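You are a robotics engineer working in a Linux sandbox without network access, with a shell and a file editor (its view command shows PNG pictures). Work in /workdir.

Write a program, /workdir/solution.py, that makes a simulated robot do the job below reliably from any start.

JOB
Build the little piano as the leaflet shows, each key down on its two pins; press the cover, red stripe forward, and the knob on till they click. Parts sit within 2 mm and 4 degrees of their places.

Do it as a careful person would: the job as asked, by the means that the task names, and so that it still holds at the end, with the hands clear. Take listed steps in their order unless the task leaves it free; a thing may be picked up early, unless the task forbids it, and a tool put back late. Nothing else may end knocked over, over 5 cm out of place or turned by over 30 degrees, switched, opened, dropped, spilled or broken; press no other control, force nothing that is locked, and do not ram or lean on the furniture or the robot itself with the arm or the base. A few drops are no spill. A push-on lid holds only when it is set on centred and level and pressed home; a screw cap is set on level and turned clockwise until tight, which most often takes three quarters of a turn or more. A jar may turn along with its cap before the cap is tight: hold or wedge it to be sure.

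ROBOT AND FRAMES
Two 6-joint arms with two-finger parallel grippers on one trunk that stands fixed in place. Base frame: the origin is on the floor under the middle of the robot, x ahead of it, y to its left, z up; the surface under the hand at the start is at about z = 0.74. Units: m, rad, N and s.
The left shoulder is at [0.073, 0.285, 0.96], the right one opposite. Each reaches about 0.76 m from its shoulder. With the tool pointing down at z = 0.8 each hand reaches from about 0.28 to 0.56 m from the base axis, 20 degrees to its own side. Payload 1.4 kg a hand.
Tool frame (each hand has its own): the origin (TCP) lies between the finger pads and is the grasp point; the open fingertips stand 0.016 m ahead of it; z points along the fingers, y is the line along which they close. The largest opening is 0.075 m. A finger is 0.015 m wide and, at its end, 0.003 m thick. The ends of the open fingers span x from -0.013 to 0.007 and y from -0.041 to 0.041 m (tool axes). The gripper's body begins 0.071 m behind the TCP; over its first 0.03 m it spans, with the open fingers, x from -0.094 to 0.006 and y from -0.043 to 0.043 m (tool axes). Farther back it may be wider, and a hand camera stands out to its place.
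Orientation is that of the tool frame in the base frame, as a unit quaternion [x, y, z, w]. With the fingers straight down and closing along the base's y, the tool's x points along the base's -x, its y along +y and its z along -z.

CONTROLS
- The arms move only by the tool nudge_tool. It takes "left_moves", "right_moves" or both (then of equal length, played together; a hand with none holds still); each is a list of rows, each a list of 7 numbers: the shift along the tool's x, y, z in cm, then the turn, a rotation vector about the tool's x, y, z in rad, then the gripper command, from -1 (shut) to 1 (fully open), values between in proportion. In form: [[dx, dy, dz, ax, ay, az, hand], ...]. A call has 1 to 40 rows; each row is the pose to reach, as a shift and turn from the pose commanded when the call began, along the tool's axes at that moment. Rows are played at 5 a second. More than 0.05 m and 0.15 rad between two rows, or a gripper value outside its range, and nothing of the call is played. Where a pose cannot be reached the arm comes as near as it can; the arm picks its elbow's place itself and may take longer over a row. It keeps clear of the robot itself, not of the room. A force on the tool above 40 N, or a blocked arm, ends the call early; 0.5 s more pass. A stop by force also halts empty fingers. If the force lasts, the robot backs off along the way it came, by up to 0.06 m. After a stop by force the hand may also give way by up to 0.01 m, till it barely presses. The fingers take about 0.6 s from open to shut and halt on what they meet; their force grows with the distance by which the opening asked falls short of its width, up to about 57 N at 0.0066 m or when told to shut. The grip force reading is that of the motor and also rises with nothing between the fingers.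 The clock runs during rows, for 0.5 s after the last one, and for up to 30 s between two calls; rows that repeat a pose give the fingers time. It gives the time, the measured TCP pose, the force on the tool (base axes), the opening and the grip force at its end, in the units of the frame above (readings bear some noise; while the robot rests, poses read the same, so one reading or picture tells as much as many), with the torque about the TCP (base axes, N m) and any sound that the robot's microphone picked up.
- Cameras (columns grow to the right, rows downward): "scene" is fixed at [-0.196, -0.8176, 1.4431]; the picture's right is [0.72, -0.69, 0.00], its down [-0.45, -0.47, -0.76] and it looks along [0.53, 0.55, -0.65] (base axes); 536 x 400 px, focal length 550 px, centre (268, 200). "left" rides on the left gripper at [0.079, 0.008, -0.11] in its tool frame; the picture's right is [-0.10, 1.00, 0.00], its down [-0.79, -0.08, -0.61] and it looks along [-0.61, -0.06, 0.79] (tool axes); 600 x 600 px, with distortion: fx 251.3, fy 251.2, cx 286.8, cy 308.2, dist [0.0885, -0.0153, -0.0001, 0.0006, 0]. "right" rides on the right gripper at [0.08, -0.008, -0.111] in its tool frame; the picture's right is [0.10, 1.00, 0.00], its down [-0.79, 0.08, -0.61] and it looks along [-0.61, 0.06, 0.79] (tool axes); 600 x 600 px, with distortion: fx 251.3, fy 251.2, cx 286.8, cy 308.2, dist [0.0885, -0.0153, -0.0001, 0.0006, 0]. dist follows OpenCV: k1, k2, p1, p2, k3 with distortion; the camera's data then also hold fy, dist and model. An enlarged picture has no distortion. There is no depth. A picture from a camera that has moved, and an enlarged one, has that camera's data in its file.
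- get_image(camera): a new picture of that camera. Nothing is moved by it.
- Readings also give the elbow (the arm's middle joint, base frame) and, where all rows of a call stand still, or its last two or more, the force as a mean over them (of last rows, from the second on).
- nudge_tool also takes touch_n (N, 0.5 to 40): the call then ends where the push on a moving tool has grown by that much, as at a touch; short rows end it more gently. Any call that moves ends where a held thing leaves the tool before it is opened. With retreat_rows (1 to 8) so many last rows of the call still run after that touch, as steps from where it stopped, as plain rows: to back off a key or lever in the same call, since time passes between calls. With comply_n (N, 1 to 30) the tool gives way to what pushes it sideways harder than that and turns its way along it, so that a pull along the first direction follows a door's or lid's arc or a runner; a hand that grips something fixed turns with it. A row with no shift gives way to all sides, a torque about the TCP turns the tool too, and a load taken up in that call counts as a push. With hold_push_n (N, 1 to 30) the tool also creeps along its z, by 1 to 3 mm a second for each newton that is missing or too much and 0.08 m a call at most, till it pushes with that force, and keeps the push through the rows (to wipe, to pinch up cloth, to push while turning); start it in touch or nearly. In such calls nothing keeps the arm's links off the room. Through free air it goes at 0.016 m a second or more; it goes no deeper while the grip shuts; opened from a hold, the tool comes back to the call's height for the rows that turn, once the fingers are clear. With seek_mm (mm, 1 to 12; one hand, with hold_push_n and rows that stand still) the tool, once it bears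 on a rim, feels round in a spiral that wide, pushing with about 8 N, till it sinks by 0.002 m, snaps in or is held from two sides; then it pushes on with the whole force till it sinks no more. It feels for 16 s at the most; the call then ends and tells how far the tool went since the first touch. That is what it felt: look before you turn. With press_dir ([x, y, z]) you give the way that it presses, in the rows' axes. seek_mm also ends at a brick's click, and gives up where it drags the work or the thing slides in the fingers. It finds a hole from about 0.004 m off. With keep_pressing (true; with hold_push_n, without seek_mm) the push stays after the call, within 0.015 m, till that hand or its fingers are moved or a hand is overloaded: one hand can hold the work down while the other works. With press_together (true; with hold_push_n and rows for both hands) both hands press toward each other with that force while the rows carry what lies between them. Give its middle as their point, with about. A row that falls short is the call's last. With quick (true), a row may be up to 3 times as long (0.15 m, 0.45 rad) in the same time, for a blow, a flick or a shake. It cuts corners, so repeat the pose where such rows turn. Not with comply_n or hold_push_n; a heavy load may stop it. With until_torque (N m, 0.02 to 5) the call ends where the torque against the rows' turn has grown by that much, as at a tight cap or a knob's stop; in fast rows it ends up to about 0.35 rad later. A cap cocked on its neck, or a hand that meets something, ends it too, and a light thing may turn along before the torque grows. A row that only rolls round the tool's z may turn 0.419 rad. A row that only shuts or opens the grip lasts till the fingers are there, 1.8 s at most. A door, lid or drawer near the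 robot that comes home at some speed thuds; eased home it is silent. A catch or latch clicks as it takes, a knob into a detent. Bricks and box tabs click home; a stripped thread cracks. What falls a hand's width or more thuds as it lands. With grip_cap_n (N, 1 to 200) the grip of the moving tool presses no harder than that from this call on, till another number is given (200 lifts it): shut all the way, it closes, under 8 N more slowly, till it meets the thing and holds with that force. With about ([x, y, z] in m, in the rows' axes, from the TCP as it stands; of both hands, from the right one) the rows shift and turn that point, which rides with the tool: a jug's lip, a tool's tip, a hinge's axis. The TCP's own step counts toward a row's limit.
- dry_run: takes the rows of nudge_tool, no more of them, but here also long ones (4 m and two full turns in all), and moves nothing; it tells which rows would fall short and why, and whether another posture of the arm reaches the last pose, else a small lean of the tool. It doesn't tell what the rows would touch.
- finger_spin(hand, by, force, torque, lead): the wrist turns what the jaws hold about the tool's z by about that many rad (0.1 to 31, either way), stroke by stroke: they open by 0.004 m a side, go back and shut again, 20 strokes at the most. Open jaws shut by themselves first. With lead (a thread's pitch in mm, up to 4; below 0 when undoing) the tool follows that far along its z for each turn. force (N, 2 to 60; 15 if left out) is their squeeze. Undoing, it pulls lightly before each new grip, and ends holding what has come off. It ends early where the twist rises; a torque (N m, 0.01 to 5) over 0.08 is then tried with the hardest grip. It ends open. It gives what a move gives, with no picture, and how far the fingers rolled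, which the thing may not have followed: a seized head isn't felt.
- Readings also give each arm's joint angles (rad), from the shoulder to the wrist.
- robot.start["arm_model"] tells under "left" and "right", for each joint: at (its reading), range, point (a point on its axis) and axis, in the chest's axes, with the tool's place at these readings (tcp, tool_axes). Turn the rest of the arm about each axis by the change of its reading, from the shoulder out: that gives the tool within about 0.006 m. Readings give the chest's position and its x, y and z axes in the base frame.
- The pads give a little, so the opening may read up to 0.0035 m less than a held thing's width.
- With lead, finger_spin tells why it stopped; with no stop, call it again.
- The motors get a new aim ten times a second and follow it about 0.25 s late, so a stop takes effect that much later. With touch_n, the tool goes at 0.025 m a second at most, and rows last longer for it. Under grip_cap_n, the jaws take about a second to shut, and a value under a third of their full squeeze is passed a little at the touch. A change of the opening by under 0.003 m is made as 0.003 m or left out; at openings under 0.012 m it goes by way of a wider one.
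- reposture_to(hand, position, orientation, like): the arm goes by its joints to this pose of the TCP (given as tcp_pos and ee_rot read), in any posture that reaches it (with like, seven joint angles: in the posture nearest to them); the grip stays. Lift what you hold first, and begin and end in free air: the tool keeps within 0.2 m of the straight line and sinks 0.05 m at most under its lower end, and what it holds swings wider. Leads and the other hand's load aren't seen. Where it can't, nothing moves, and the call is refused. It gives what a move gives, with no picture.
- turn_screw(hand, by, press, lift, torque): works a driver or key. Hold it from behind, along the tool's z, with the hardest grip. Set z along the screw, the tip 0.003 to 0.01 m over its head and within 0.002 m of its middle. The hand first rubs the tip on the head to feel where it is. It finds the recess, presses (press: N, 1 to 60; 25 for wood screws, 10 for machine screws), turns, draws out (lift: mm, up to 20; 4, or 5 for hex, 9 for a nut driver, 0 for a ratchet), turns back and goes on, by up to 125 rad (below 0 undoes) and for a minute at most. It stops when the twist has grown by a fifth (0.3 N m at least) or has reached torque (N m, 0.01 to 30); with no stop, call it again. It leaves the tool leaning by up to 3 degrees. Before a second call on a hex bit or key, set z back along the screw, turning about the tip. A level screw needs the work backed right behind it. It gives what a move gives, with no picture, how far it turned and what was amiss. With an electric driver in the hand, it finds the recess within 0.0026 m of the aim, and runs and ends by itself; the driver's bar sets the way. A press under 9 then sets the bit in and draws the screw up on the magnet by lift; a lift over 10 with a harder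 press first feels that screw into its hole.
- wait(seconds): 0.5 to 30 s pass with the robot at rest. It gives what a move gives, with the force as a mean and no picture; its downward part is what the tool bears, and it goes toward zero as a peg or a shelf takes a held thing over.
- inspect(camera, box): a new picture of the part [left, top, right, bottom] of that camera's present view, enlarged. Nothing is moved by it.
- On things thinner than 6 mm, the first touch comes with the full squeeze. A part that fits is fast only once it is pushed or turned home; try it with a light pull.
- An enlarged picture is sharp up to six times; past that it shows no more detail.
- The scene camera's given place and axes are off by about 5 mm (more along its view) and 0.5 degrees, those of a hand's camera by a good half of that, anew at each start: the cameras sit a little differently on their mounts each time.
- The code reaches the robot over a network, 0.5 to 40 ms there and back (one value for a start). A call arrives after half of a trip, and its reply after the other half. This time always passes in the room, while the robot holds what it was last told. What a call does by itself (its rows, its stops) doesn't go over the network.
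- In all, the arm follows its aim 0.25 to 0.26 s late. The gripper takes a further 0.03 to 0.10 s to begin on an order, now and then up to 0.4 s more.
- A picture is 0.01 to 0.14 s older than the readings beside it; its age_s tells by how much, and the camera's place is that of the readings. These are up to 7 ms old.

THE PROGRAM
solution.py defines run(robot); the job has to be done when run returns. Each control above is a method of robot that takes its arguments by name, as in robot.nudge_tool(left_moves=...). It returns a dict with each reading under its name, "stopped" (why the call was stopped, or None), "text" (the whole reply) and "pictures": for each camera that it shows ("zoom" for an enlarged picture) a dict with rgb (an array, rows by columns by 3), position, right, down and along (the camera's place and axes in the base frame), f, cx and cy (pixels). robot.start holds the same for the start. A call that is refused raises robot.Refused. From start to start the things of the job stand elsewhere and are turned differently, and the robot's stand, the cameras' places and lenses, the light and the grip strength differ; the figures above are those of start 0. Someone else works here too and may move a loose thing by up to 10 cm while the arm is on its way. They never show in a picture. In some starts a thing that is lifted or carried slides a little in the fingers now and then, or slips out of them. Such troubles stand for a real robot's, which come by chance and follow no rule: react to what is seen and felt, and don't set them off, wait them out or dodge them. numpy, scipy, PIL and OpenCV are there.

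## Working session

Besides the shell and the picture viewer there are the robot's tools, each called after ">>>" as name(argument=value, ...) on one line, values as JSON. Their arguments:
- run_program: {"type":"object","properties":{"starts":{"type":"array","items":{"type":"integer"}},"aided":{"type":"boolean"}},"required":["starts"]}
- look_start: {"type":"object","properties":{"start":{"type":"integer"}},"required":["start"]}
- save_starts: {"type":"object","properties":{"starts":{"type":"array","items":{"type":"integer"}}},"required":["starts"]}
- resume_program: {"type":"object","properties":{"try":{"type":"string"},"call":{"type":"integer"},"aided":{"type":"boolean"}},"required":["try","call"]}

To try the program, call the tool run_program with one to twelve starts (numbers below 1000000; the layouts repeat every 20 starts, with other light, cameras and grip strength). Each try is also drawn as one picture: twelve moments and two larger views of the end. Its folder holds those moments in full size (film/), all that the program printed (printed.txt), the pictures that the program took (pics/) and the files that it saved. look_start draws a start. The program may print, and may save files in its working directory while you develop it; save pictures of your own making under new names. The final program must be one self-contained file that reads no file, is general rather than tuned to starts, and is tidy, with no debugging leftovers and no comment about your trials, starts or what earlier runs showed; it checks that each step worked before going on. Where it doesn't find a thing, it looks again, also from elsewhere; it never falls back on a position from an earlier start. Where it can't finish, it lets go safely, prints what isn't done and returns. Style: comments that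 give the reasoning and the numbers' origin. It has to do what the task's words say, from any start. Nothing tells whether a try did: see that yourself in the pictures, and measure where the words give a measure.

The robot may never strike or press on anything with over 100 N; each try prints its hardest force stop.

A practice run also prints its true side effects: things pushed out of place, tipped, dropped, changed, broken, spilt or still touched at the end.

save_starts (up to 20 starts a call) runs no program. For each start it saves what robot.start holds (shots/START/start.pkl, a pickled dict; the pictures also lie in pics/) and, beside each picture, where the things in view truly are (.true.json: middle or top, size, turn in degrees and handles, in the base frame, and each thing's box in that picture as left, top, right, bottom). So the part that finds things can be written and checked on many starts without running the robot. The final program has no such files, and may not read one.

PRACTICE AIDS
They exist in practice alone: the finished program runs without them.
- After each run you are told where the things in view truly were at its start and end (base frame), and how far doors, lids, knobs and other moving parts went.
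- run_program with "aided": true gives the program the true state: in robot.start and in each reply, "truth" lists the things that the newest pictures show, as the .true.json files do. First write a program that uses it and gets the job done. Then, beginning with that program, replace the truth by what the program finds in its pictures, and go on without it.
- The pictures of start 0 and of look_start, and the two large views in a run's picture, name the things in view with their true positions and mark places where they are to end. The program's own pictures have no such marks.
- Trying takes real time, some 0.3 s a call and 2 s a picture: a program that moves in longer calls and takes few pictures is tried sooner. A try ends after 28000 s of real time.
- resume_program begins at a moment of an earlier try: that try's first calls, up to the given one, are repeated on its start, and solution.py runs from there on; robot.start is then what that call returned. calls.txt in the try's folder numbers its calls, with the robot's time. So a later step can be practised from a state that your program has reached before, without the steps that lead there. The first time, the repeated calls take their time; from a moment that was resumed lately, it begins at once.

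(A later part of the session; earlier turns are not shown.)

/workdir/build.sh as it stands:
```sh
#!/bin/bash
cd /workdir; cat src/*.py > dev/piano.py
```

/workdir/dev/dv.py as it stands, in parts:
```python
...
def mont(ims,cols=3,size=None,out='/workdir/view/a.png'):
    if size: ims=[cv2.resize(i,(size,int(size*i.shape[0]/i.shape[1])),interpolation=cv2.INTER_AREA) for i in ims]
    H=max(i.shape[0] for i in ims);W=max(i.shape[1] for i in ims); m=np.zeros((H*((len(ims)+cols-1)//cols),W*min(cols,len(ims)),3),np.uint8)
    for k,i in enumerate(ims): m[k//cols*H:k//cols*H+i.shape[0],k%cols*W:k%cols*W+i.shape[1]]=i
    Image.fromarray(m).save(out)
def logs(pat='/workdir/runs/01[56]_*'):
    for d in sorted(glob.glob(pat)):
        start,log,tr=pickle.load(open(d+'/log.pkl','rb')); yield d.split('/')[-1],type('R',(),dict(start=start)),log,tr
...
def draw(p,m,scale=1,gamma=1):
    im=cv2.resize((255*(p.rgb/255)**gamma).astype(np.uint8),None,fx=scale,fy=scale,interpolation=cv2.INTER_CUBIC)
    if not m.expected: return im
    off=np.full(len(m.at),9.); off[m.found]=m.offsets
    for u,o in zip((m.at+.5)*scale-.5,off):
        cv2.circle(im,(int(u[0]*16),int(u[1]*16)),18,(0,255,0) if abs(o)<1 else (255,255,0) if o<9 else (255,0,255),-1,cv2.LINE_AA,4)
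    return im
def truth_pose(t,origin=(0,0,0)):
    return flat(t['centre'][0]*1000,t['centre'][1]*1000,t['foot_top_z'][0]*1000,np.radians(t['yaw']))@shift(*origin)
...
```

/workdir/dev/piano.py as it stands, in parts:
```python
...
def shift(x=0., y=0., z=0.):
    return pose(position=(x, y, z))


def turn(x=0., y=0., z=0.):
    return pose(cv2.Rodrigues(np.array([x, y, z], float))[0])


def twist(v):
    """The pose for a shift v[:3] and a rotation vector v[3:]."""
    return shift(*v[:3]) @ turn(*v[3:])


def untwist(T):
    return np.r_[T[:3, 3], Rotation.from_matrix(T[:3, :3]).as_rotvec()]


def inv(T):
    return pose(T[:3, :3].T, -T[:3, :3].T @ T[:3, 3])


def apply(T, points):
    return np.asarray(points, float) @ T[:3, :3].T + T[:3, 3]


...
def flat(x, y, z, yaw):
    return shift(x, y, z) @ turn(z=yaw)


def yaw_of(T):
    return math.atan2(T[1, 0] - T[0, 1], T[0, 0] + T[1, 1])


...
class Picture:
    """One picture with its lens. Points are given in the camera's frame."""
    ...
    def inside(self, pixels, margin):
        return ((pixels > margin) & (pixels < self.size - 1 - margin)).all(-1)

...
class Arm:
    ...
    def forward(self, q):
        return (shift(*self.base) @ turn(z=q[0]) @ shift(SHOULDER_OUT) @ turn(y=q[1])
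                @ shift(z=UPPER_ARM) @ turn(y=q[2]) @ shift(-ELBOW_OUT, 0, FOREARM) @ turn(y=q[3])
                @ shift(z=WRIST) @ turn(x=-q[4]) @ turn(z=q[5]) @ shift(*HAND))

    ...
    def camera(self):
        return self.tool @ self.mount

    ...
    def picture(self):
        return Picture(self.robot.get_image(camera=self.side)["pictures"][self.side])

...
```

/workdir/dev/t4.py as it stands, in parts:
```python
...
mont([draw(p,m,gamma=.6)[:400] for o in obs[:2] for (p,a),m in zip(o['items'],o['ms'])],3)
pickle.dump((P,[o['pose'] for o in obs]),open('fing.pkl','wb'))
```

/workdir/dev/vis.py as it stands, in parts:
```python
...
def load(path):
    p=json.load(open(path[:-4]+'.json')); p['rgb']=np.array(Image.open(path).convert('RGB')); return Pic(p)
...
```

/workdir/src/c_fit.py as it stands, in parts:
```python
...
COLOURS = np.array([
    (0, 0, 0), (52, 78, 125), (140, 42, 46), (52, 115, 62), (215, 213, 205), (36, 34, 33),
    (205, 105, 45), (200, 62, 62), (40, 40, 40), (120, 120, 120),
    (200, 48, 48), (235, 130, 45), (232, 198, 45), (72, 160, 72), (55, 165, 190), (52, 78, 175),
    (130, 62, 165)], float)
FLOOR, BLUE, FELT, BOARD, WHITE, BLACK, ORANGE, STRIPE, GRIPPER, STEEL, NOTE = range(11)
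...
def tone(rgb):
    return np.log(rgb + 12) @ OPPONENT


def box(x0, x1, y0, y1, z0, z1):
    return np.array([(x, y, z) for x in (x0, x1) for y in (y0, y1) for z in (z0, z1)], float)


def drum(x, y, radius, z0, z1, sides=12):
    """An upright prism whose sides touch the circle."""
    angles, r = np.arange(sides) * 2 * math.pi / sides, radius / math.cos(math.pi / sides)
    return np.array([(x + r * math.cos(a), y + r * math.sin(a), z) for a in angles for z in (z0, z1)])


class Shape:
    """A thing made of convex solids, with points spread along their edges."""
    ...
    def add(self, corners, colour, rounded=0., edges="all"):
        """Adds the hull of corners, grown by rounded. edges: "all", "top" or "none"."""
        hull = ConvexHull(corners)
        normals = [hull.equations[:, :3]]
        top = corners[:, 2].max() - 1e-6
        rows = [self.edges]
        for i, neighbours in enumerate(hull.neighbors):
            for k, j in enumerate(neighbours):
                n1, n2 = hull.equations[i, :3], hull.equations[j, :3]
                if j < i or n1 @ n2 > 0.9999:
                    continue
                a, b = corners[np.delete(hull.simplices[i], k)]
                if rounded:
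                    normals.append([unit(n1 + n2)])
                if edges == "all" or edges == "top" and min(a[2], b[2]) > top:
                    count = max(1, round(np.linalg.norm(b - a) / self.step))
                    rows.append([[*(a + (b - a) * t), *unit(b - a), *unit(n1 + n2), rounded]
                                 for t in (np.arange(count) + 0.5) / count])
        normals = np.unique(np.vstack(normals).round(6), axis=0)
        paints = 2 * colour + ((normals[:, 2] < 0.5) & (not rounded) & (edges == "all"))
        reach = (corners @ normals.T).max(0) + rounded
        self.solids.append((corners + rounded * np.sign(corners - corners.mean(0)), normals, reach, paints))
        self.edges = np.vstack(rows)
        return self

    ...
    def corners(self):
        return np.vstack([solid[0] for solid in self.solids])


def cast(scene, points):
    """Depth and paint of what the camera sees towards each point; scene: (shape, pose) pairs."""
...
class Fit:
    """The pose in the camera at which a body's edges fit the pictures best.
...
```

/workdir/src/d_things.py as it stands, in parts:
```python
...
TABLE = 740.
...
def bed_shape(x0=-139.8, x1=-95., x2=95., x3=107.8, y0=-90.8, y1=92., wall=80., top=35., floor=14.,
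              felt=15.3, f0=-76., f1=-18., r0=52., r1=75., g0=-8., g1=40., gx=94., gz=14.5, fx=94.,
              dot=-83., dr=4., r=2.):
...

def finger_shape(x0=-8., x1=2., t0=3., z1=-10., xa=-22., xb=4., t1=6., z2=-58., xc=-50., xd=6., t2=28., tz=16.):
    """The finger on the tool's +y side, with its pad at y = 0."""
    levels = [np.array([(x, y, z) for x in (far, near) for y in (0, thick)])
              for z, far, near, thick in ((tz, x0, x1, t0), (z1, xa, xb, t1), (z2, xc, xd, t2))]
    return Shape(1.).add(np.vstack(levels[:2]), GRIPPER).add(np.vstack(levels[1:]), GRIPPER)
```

View /workdir/view/a.png

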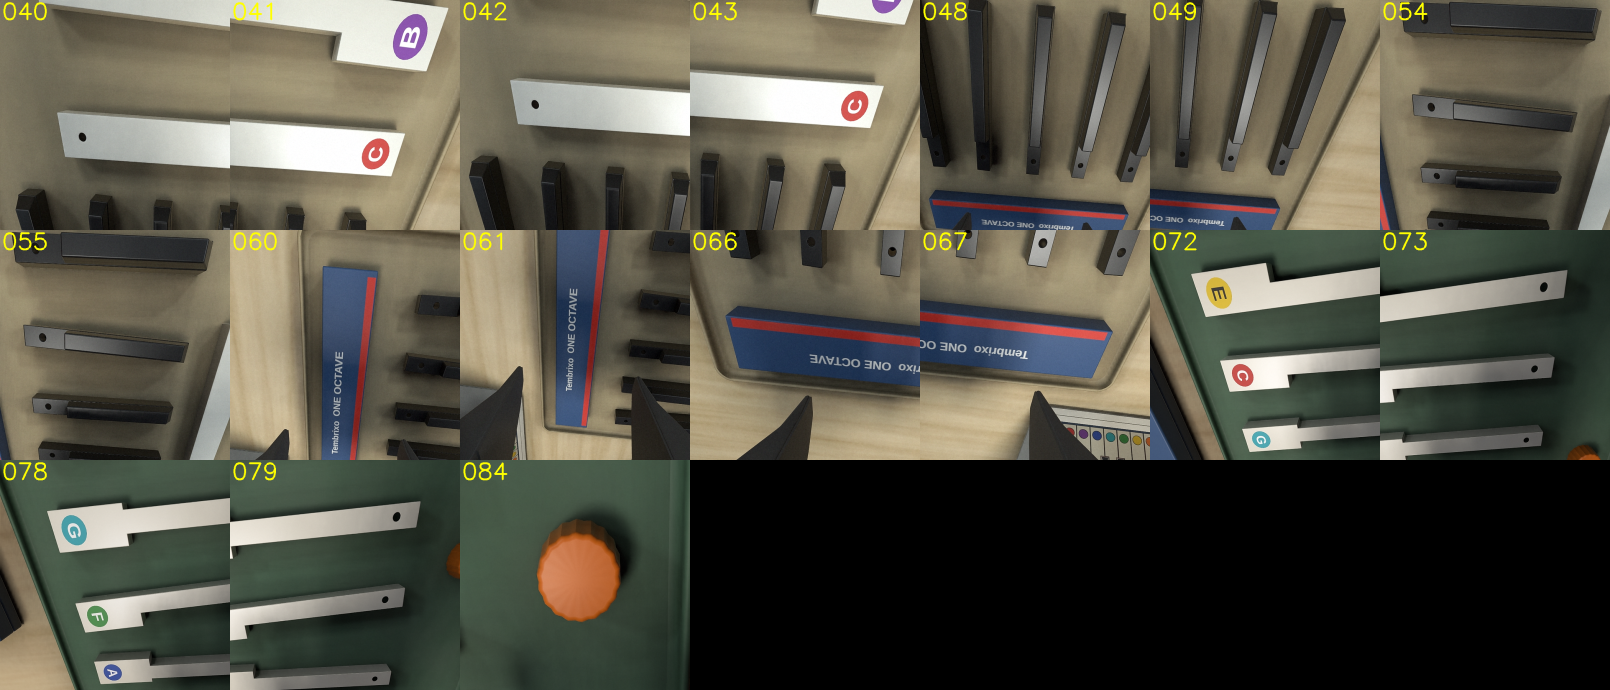

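```bash
cd /workdir; python3 - <<'EOF'
p='src/d_things.py'; s=open(p).read()
a=s.index("def finger_shape")
s=s[:a]+'''def finger_shape(side):
    """A finger with its pad at y = 0; side is 1 or -1. Levels: z, far x, pad's y, back's y."""
    levels = [np.array([(x, side * y, z) for x in (far, 6) for y in (pad, back)])
              for z, far, pad, back in ((16, -4.4, 0, 2.8), (8.7, -11.7, 0, 4.2), (-10.8, -28.3, 0.6, 7.6),
                                        (-40, -49.6, 2, 19.8), (-60, -62, 2, 28))]
    finger = Shape(1.)
    for i in range(4):
        finger.add(np.vstack(levels[i:i + 2]), GRIPPER, edges="all" if i < 3 else "none")
    return finger


FINGERS = finger_shape(1), finger_shape(-1)
PALM = (Shape(1.).add(box(-94, 13, -66, 66, -85, -53), GRIPPER, edges="none")
        .add(box(-94, 13, -45, 45, -200, -85), GRIPPER, edges="none"))


def gripper(opening):
    return [(FINGERS[0], shift(y=opening / 2)), (FINGERS[1], shift(y=-opening / 2)), (PALM, np.eye(4))]


PITCH = 23.5                # of the white keys. C to E share their rear width by fifths, F to B by sevenths.
HEAD_X = (np.arange(8) - 3.5) * PITCH
FIFTH, SEVENTH = 3 * PITCH / 5, 4 * PITCH / 7
TAIL_X = np.r_[-4 * PITCH + FIFTH * np.array([0.5, 2.5, 4.5]),
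               -PITCH + SEVENTH * np.array([0.5, 2.5, 4.5, 6.5]), HEAD_X[7]]
TAIL_WIDTH = np.array([FIFTH] * 3 + [SEVENTH] * 4 + [PITCH])
SHARP_X = np.r_[-4 * PITCH + FIFTH * np.array([1.5, 3.5]), -PITCH + SEVENTH * np.array([1.5, 3.5, 5.5])]


def white_shape(k, front=-89., notch=-44., rear=76., h=16., gap=1., tgap=1., label=-76., lr=7.5, hole=64., hr=2.1, tx=0.):
    head, tail, x = (PITCH - gap) / 2, (TAIL_WIDTH[k] - (tgap if k < 7 else gap)) / 2, HEAD_X[k] - TAIL_X[k]
    key = Shape(2.5).add(box(x - head, x + head, front, notch, 0, h), WHITE)
    key.add(box(tx - tail, tx + tail, notch - 1, rear, 0, h), WHITE)
    key.add(drum(x, label, lr, h - 1, h + 0.05, 16), NOTE + k % 7, edges="top")
    return key.add(drum(0, hole, hr, h - 1, h + 0.05, 8), BLACK, edges="top")


def sharp_shape(front=-40., rear=76., w=6., h=16., H=27.5, cw=6., tw=4.75, c0=-40., c1=54., t0=-38., t1=53.):
    key = Shape(2.).add(box(-w, w, front, rear, 0, h), BLACK)
    return key.add(np.vstack([box(-cw, cw, c0, c1, h, h)[::2], box(-tw, tw, t0, t1, H, H)[::2]]), BLACK)


def cover_shape(x=108.5, y=20., h=20., sx=106., s0=-19., s1=-11.):
    return Shape(3.).add(box(-x, x, -y, y, 0, h), BLUE).add(box(-sx, sx, s0, s1, h - 1, h + 0.05), STRIPE, edges="top")


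def knob_shape(r=11.8, h=18.):
    return Shape(1.5).add(drum(0, 0, r, 0, h, 20), ORANGE)


'''
open(p,'w').write(s)
p='src/c_fit.py'; s=open(p).read()
s=s.replace('''                    count = max(1, round(np.linalg.norm(b - a) / self.step))
''','''                    length = np.linalg.norm(b - a)      # short edges tell much, so they get more points
                    count = max(1, round(length / self.step), min(10, round(2 * length / self.step)))
''')
s+='''class Pattern:
    """How a shape looks from above on a plain floor, to be searched for at every turn."""

    def __init__(self, shape, cell, turns, span=2 * math.pi, border=9.):
        low, high = shape.corners.min(0), shape.corners.max(0)
        self.middle, self.cell = (low + high) / 2, cell
        self.yaws = np.arange(turns) * span / turns
        n = math.ceil((np.linalg.norm((high - low)[:2]) / 2 + border) / cell)
        grid = np.stack(np.meshgrid(*[np.arange(-n, n + 1.) * cell] * 2, [0]), -1).reshape(-1, 3)
        colours = COLOURS.copy()
        colours[FLOOR] = (135, 128, 98)
        self.kernels = []
        for yaw in self.yaws:
            T = turn(x=math.pi) @ shift(z=-5000) @ turn(z=yaw) @ shift(*-self.middle)
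            paint = cast([(shape, T)], grid * [1, -1, 1] + [0, 0, 5000])[1].reshape(2 * n + 1, -1)
            disc = cv2.getStructuringElement(cv2.MORPH_ELLIPSE, (2 * round(border / cell) + 1,) * 2)
            mask = cv2.dilate((paint > 1).astype(np.float32), disc)
            look = cv2.GaussianBlur(tone(colours[paint // 2]).astype(np.float32), (0, 0), 1.)
            look = (look - look[mask > 0].mean(0)) * mask[..., None]
            self.kernels.append((mask, look / np.linalg.norm(look)))

    def search(self, picture, camera, floor, blockers, count, least):
        """The best places (score, pose in the base frame) by normalised correlation."""
        z = floor + self.middle[2]
        sight = camera[:3, :3] @ [0, -0.45, 1]
        centre = camera[:3, 3] + sight * (z - camera[2, 3]) / min(sight[2], -0.3)
        ticks = np.arange(-380., 380., self.cell)
        world = np.stack(np.meshgrid(centre[0] + ticks, centre[1] + ticks, [z]), -1)[:, :, 0]
        points = apply(inv(camera), world)
        pixels = picture.pixels(points)
        seen = (points[..., 2] > 40) & picture.inside(pixels, 1)
        seen[seen] = cast(blockers, points[seen])[1] == 2 * FLOOR
        if seen.sum() < 100:
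            return []
        rows, columns = (slice(i.min(), i.max() + 1) for i in np.nonzero(seen))
        world, seen = world[rows, columns], seen[rows, columns]
        look = tone(picture.colours(pixels[rows, columns])).astype(np.float32)
        look[~seen] = np.median(look[seen], axis=0)
        look = cv2.GaussianBlur(look - look[seen].mean(0), (0, 0), 0.8)
        stack = np.dstack([look, (look ** 2).sum(2)])
        scores = []
        for mask, kernel in self.kernels:
            sums = cv2.filter2D(stack, -1, mask, borderType=cv2.BORDER_CONSTANT)
            energy = sums[..., 3] - (sums[..., :3] ** 2).sum(2) / mask.sum()
            product = sum(cv2.filter2D(look[..., c], -1, kernel[..., c], borderType=cv2.BORDER_CONSTANT)
                          for c in range(3))
            scores.append(product / np.sqrt(np.maximum(energy, 0) + 0.01 * mask.sum()))
        best, which = np.max(scores, axis=0) * seen, np.argmax(scores, axis=0)
        places = []
        while len(places) < count and best.max() > least:
            at = np.unravel_index(best.argmax(), best.shape)
            T = flat(*world[at], self.yaws[which[at]]) @ shift(*-self.middle)
            places.append((best[at], T))
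            local = apply(inv(T), world) - self.middle
            best[(np.abs(local[..., :2]) < np.maximum(0.8 * self.size[:2], 11)).all(2)] = 0
        return places


'''
s=s.replace("self.middle, self.cell = (low + high) / 2, cell","self.middle, self.size, self.cell = (low + high) / 2, (high - low) / 2, cell")
open(p,'w').write(s)
EOF
./build.sh; cd dev; cat > t6.py <<'EOF'
from dv import *
t=time.time(); BED=bed_shape(); pat=Pattern(BED,4.,48); print(time.time()-t)
out={}; ims=[]
for name,R,log,tr in logs():
  B=truth_pose([t for t in tr if t['name']=='key bed'][0],(16,-0.6,0)); arms={s:Arm(R,s) for s in ('left','right')}; row=[]
  for l in log:
    if l['tag']!='bed': continue
    a=arms[l['side']]; a.q=l['q']; p=Picture(l['ps'][0]); G=[(s,inv(a.mount)@P) for s,P in gripper(l['width'])]
    t=time.time(); c=pat.search(p,a.camera,TABLE,G,2,0.2); t1=time.time()
    f=Fit([p],[(BED,np.eye(4))],inv(a.camera)@c[0][1],[20,20,15,.08,.08,.1],G,[16,12,8,5,3,2])
    row.append('%.2f/%.2f:%.2f'%(c[0][0],c[1][0] if len(c)>1 else 0,f.score)); out.setdefault(name,[]).append((l['side'],l['q'],f.pose,f.score,f.covariance))
    if f.score<0.6 or len(ims)<2: ims.append(draw(p,f.matches[0])[:400])
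  print(name,' '.join(row),'%.2f %.2f'%(t1-t,time.time()-t1))
mont(ims[:9],3); pickle.dump(out,open('bedviews.pkl','wb'))
EOF
python3 t6.py
```

```text
0.2416365146636963
015_start116 0.74/0.40:0.82 0.68/0.38:0.81 0.71/0.35:0.91 0.71/0.37:0.76 0.67/0.41:0.88 0.59/0.49:0.86 0.75/0.36:0.90 0.67/0.30:0.93 0.75/0.35:0.88 0.70/0.38:0.93 0.58/0.33:0.84 0.69/0.48:0.80 0.55 0.06
015_start23 0.77/0.40:0.92 0.77/0.39:0.84 0.74/0.42:0.92 0.78/0.40:0.94 0.64/0.46:0.88 0.67/0.43:0.53 0.78/0.46:0.89 0.72/0.43:0.89 0.74/0.39:0.84 0.75/0.46:0.86 0.66/0.44:0.86 0.68/0.33:0.86 0.52 0.06
016_start137 0.69/0.41:0.81 0.68/0.33:0.90 0.73/0.35:0.87 0.76/0.38:0.78 0.66/0.33:0.85 0.70/0.33:0.92 0.68/0.38:0.85 0.74/0.35:0.88 0.63/0.29:0.86 0.69/0.35:0.77 0.67/0.31:0.83 0.66/0.33:0.91 0.50 0.06
016_start151 0.71/0.40:0.93 0.67/0.41:0.81 0.73/0.39:0.94 0.69/0.38:0.92 0.64/0.45:0.88 0.63/0.27:0.82 0.83/0.41:0.86 0.77/0.37:0.92 0.77/0.40:0.87 0.82/0.40:0.85 0.64/0.31:0.89 0.69/0.43:0.89 0.53 0.05
016_start162 0.74/0.45:0.87 0.65/0.42:0.86 0.68/0.34:0.86 0.73/0.45:0.86 0.60/0.32:0.88 0.56/0.36:0.87 0.81/0.40:0.96 0.75/0.32:0.90 0.82/0.32:0.93 0.80/0.37:0.96 0.65/0.23:0.87 0.76/0.34:0.88 0.48 0.05
016_start46 0.63/0.39:0.81 0.60/0.34:0.90 0.71/0.31:0.81 0.67/0.35:0.82 0.60/0.29:0.81 0.52/0.37:0.81 0.68/0.41:0.80 0.71/0.31:0.79 0.70/0.36:0.90 0.73/0.42:0.79 0.64/0.29:0.78 0.65/0.36:0.85 0.47 0.06
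016_start67 0.65/0.42:0.84 0.66/0.39:0.88 0.69/0.26:0.79 0.65/0.42:0.85 0.57/0.27:0.83 0.52/0.39:0.80 0.75/0.46:0.78 0.75/0.35:0.81 0.73/0.35:0.94 0.74/0.43:0.83 0.63/0.31:0.83 0.63/0.42:0.84 0.55 0.06
016_start90 0.79/0.39:0.87 0.73/0.36:0.90 0.70/0.39:0.93 0.79/0.39:0.87 0.64/0.39:0.90 0.65/0.39:0.84 0.80/0.39:0.93 0.72/0.38:0.94 0.73/0.29:0.84 0.79/0.39:0.93 0.68/0.43:0.89 0.67/0.26:0.87 0.52 0.05
```

View /workdir/view/a.png

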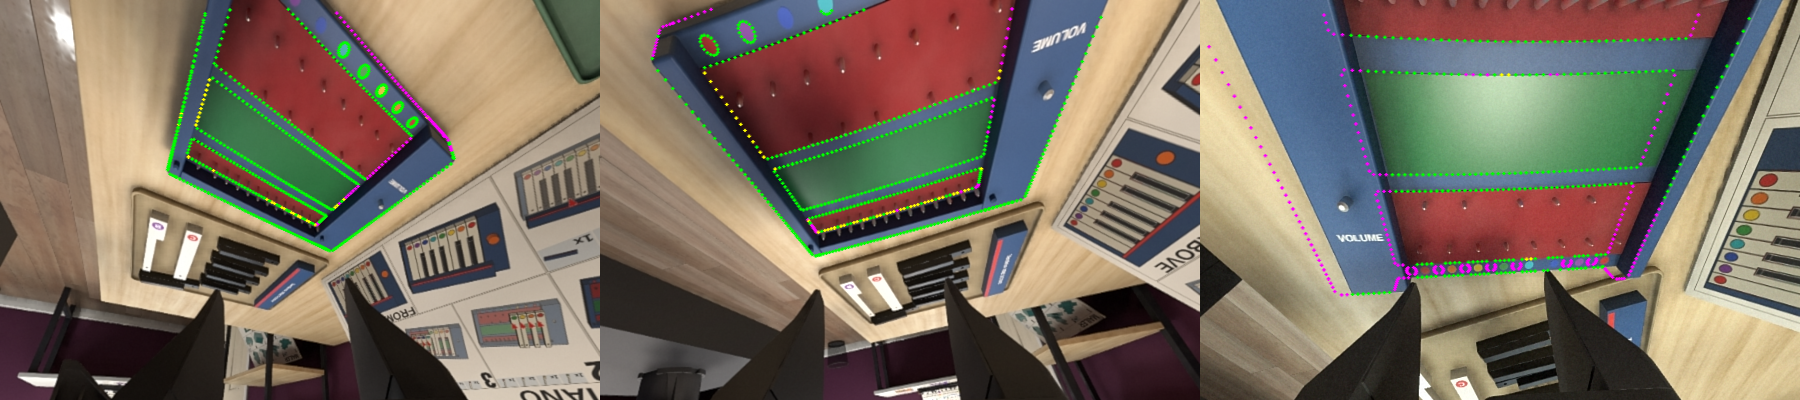

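```bash
cd /workdir/dev; cat > t7.py <<'EOF'
from dv import *
V=pickle.load(open('bedviews.pkl','rb')); FP=pickle.load(open('fing.pkl','rb'))[1]
def sag(q):
    a2=q[1]; a3=q[1]+q[2]-0.24; a4=q[1]+q[2]+q[3]
    t4=0.1*np.sin(a4); t3=0.25*np.sin(a3)+t4; t2=0.3*np.sin(a2)+t3
    return np.array([t2,t3,t4])
cal={}
for mode in ('plain','sag'):
  RES=[];SG=[]
  for n,(name,R,log,tr) in enumerate(logs()):
    del log
    B=truth_pose([t for t in tr if t['name']=='key bed'][0],(16,-0.6,0)); arms={s:Arm(R,s) for s in ('left','right')}; sides=list(arms)
    views=[v for v in V[name] if v[3]>0.7]
    def res(x,raw=False):
        Bp=flat(B[0,3]+x[0],B[1,3]+x[1],TABLE+x[3],yaw_of(B)+x[2]); r=[x[3:4]/1.]
        M={}
        for k,s in enumerate(sides):
            y=x[4+15*k:19+15*k]; F=inv(FP[2*n+k]); M[s]=F@shift(0,0,150)@twist(y[6:12])@shift(0,0,-150)
            r+=[y[:6]/0.04,y[6:9]/0.5,y[9:12]/0.006,y[12:]/(0.05 if mode=='sag' else 1e-5)]
        E=[]
        for s,q,CO,sc,cov in views:
            y=x[4+15*sides.index(s):]; qq=q+y[:6]; qq[1:4]+=y[12:15]*sag(q)
            e=untwist(inv(inv(arms[s].forward(qq)@M[s])@Bp)@CO); e=np.r_[Bp[:3,:3]@e[:3],Bp[:3,:3]@e[3:]]; E.append(e); r.append(e/[1.2,1.2,1.,.004,.004,.004])
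        return np.array(E) if raw else np.concatenate(r)
    t=time.time(); o=least_squares(res,np.zeros(34),loss='soft_l1',x_scale='jac'); E=res(o.x,True)*[1,1,1,57.3,57.3,57.3]; RES.append(E); SG+=[o.x[16:19],o.x[31:]]
    print(name,o.x[:4]*[1,1,57,1],(o.x[4:10]*1e3).round(),(o.x[19:25]*1e3).round(),np.sqrt((E**2).mean(0)),round(time.time()-t,1))
    cal[name,mode]=o.x
  print(mode,np.sqrt((np.vstack(RES)**2).mean(0)),np.mean(SG,0)*1e3,np.std(SG,0)*1e3)
pickle.dump(cal,open('cal.pkl','wb'))
EOF
python3 t7.py
```

```text
015_start116 [ -8.1  -15.06  -1.79   0.19] [ -4.  10.   8. -25. -78.  43.] [-35.  -4.  30.  31. -38.  74.] [1.05 0.76 1.12 0.14 0.15 0.2 ] 1.1
015_start23 [ 2.96 -2.25 -0.45  0.27] [  6.  -3.  21. -32. -20. -23.] [-13.  -1.  24. -16.   1.  25.] [0.89 1.01 1.09 0.08 0.11 0.14] 0.7
016_start137 [8.41 7.92 1.55 0.14] [ 29.   2.  20. -10.  16. -44.] [ 27.   1.  10. -73. -12. -16.] [1.04 0.91 0.89 0.18 0.14 0.2 ] 1.3
016_start151 [-6.03 12.19  1.05  0.18] [ 25. -11.  52.  29.  25. -72.] [ 14.  -1.  16. -11.  32.  -1.] [0.6  0.89 0.61 0.14 0.16 0.16] 1.1
016_start162 [-8.57 -3.46 -0.35  0.26] [-6. -3. 29.  5. -0. -5.] [ -1.  -0.  24.  20. -19.  -5.] [0.99 0.75 1.   0.12 0.12 0.13] 1.0
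016_start46 [11.51 -8.63 -0.71  0.23] [-21.   1.  10. -75.  13. -60.] [-13.   3.   9. -28. -33. -45.] [0.7  0.75 0.79 0.1  0.16 0.17] 0.9
016_start67 [-6.35 12.32  1.38  0.34] [29. -0. 25. 49.  7. 24.] [ 14.  -1.  19. -19.  32.   0.] [0.85 0.61 0.79 0.15 0.12 0.17] 0.8
016_start90 [8.12 4.11 0.95 0.12] [ 20.   1.  15. -31. -24.  33.] [  1.   0.   9. -46.  15. -11.] [0.58 1.02 0.75 0.09 0.19 0.19] 1.0
plain [0.86 0.85 0.89 0.13 0.15 0.17] [-0.  0.  0.] [0. 0. 0.]
015_start116 [ -6.99 -14.22  -1.67   0.16] [ -2.   5.   8. -25. -79.  44.] [-34.   9.  14.  35. -39.  73.] [0.99 0.82 1.12 0.13 0.12 0.2 ] 1.2
015_start23 [ 3.54 -2.97 -0.49  0.24] [  5.   9.  11. -29. -20. -23.] [-15.   3.  24. -16.   1.  24.] [0.88 1.03 1.09 0.08 0.1  0.14] 0.7
016_start137 [9.53 7.61 1.5  0.1 ] [ 30.  13.   5.  -6.  16. -43.] [ 25.   7.   4. -71. -12. -17.] [0.97 1.   0.9  0.14 0.13 0.2 ] 1.2
016_start151 [-5.18 11.46  0.95  0.14] [ 25.  10.  36.  34.  25. -70.] [ 12.   4.  11. -10.  32.  -1.] [0.56 0.93 0.59 0.14 0.13 0.16] 1.0
016_start162 [-7.92 -3.33 -0.34  0.21] [-5.  6. 24.  6. -0. -5.] [ -2.   7.  16.  22. -19.  -5.] [0.97 0.78 1.02 0.11 0.11 0.13] 0.9
016_start46 [11.73 -8.24 -0.68  0.2 ] [-20.  -1.   8. -75.  13. -60.] [-13.   9.   5. -26. -33. -45.] [0.69 0.76 0.8  0.08 0.16 0.17] 1.3
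016_start67 [-6.11 12.23  1.38  0.32] [29.  5. 23. 50.  7. 24.] [ 14.   1.  17. -19.  33.  -0.] [0.84 0.62 0.79 0.15 0.12 0.17] 0.9
016_start90 [8.4  3.54 0.87 0.1 ] [ 20.  11.   6. -29. -24.  34.] [  0.  -1.  10. -46.  15. -11.] [0.55 1.04 0.76 0.08 0.17 0.19] 0.9
sag [0.82 0.88 0.9  0.12 0.13 0.17] [-8.87  7.53  7.98] [9.02 6.94 9.47]
```

```bash
cd /workdir; ls; ls src dev runs; cat build.sh; cat src/a_geom.py src/b_pic.py
```

```text
build.sh
dev
pics
runs
shots
solution.py
src
start0
view
dev:
__pycache__
bedba.pkl
bedba.py
bedba2.py
bedba3.pkl
bedba3.py
bedviews.pkl
cal.pkl
dv.py
fine1.py
fing.pkl
kin.py
kincal.pkl
kincal.py
kincal2.py
kincal3.py
kincal4.py
mont.py
piano.py
pic.py
reach.py
reach2.py
t1.py
t2.py
t3.py
t4.py
t5.py
t6.py
t7.py
vis.py

runs:
002_start1
003_start7
004_start7
005_start9
006_start9
007_start9
008_start9
009_start1
009_start14
010_start9
011_start9
012_start8
015_start116
015_start23
016_start137
016_start151
016_start162
016_start46
016_start67
016_start90

src:
a_geom.py
b_pic.py
c_fit.py
d_things.py
e_arm.py
#!/bin/bash
cd /workdir; cat src/*.py > dev/piano.py
import math

import cv2
import numpy as np
from scipy.optimize import least_squares
from scipy.spatial import ConvexHull
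from scipy.spatial.transform import Rotation

# ----------------------------------------------------------------------------------------
# Poses: 4 x 4 matrices, millimetres and radians
# ----------------------------------------------------------------------------------------

DEG = math.pi / 180


def pose(rotation=np.eye(3), position=(0, 0, 0)):
    T = np.eye(4)
    T[:3, :3], T[:3, 3] = rotation, position
    return T


def shift(x=0., y=0., z=0.):
    return pose(position=(x, y, z))


def turn(x=0., y=0., z=0.):
    return pose(cv2.Rodrigues(np.array([x, y, z], float))[0])


def twist(v):
    """The pose for a shift v[:3] and a rotation vector v[3:]."""
    return shift(*v[:3]) @ turn(*v[3:])


def untwist(T):
    return np.r_[T[:3, 3], Rotation.from_matrix(T[:3, :3]).as_rotvec()]


def inv(T):
    return pose(T[:3, :3].T, -T[:3, :3].T @ T[:3, 3])


def apply(T, points):
    return np.asarray(points, float) @ T[:3, :3].T + T[:3, 3]


def unit(v):
    v = np.asarray(v, float)
    return v / np.maximum(np.linalg.norm(v, axis=-1, keepdims=True), 1e-12)


def flat(x, y, z, yaw):
    return shift(x, y, z) @ turn(z=yaw)


def yaw_of(T):
    return math.atan2(T[1, 0] - T[0, 1], T[0, 0] + T[1, 1])


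def tilt_of(T):
    return math.acos(min(1., max(-1., T[2, 2])))


def wrap(angle):
    return (angle + math.pi) % (2 * math.pi) - math.pi


def blend(A, B, t):
    return A @ twist(t * untwist(inv(A) @ B))


# ----------------------------------------------------------------------------------------
# Pictures
# ----------------------------------------------------------------------------------------

class Picture:
    """One picture with its lens. Points are given in the camera's frame."""

    def __init__(self, data):
        self.rgb = np.ascontiguousarray(data["rgb"][..., :3]).astype(np.float32)
        self.size = np.array(self.rgb.shape[1::-1])
        self.focal = np.array([data["f"], data.get("fy", data["f"])])
        self.centre = np.array([data["cx"], data["cy"]]) - 0.5    # pixels count from their middles
        self.dist = data.get("dist")

    def pixels(self, points):
        depth = np.maximum(points[..., 2], 1e-3)
        x, y = np.clip(points[..., 0] / depth, -2, 2), np.clip(points[..., 1] / depth, -2, 2)
        if self.dist is not None:
            k1, k2, p1, p2, k3 = self.dist
            r2 = np.minimum(x * x + y * y, 4)
            k = 1 + r2 * (k1 + r2 * (k2 + r2 * k3))
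            x, y = (x * k + 2 * p1 * x * y + p2 * (r2 + 2 * x * x),
                    y * k + p1 * (r2 + 2 * y * y) + 2 * p2 * x * y)
        return np.stack([x, y], -1) * self.focal + self.centre

    def inside(self, pixels, margin):
        return ((pixels > margin) & (pixels < self.size - 1 - margin)).all(-1)

    def colours(self, pixels):
        pixels = pixels.astype(np.float32)
        return cv2.remap(self.rgb, pixels[..., 0], pixels[..., 1], cv2.INTER_LINEAR,
                         borderMode=cv2.BORDER_REPLICATE)
```

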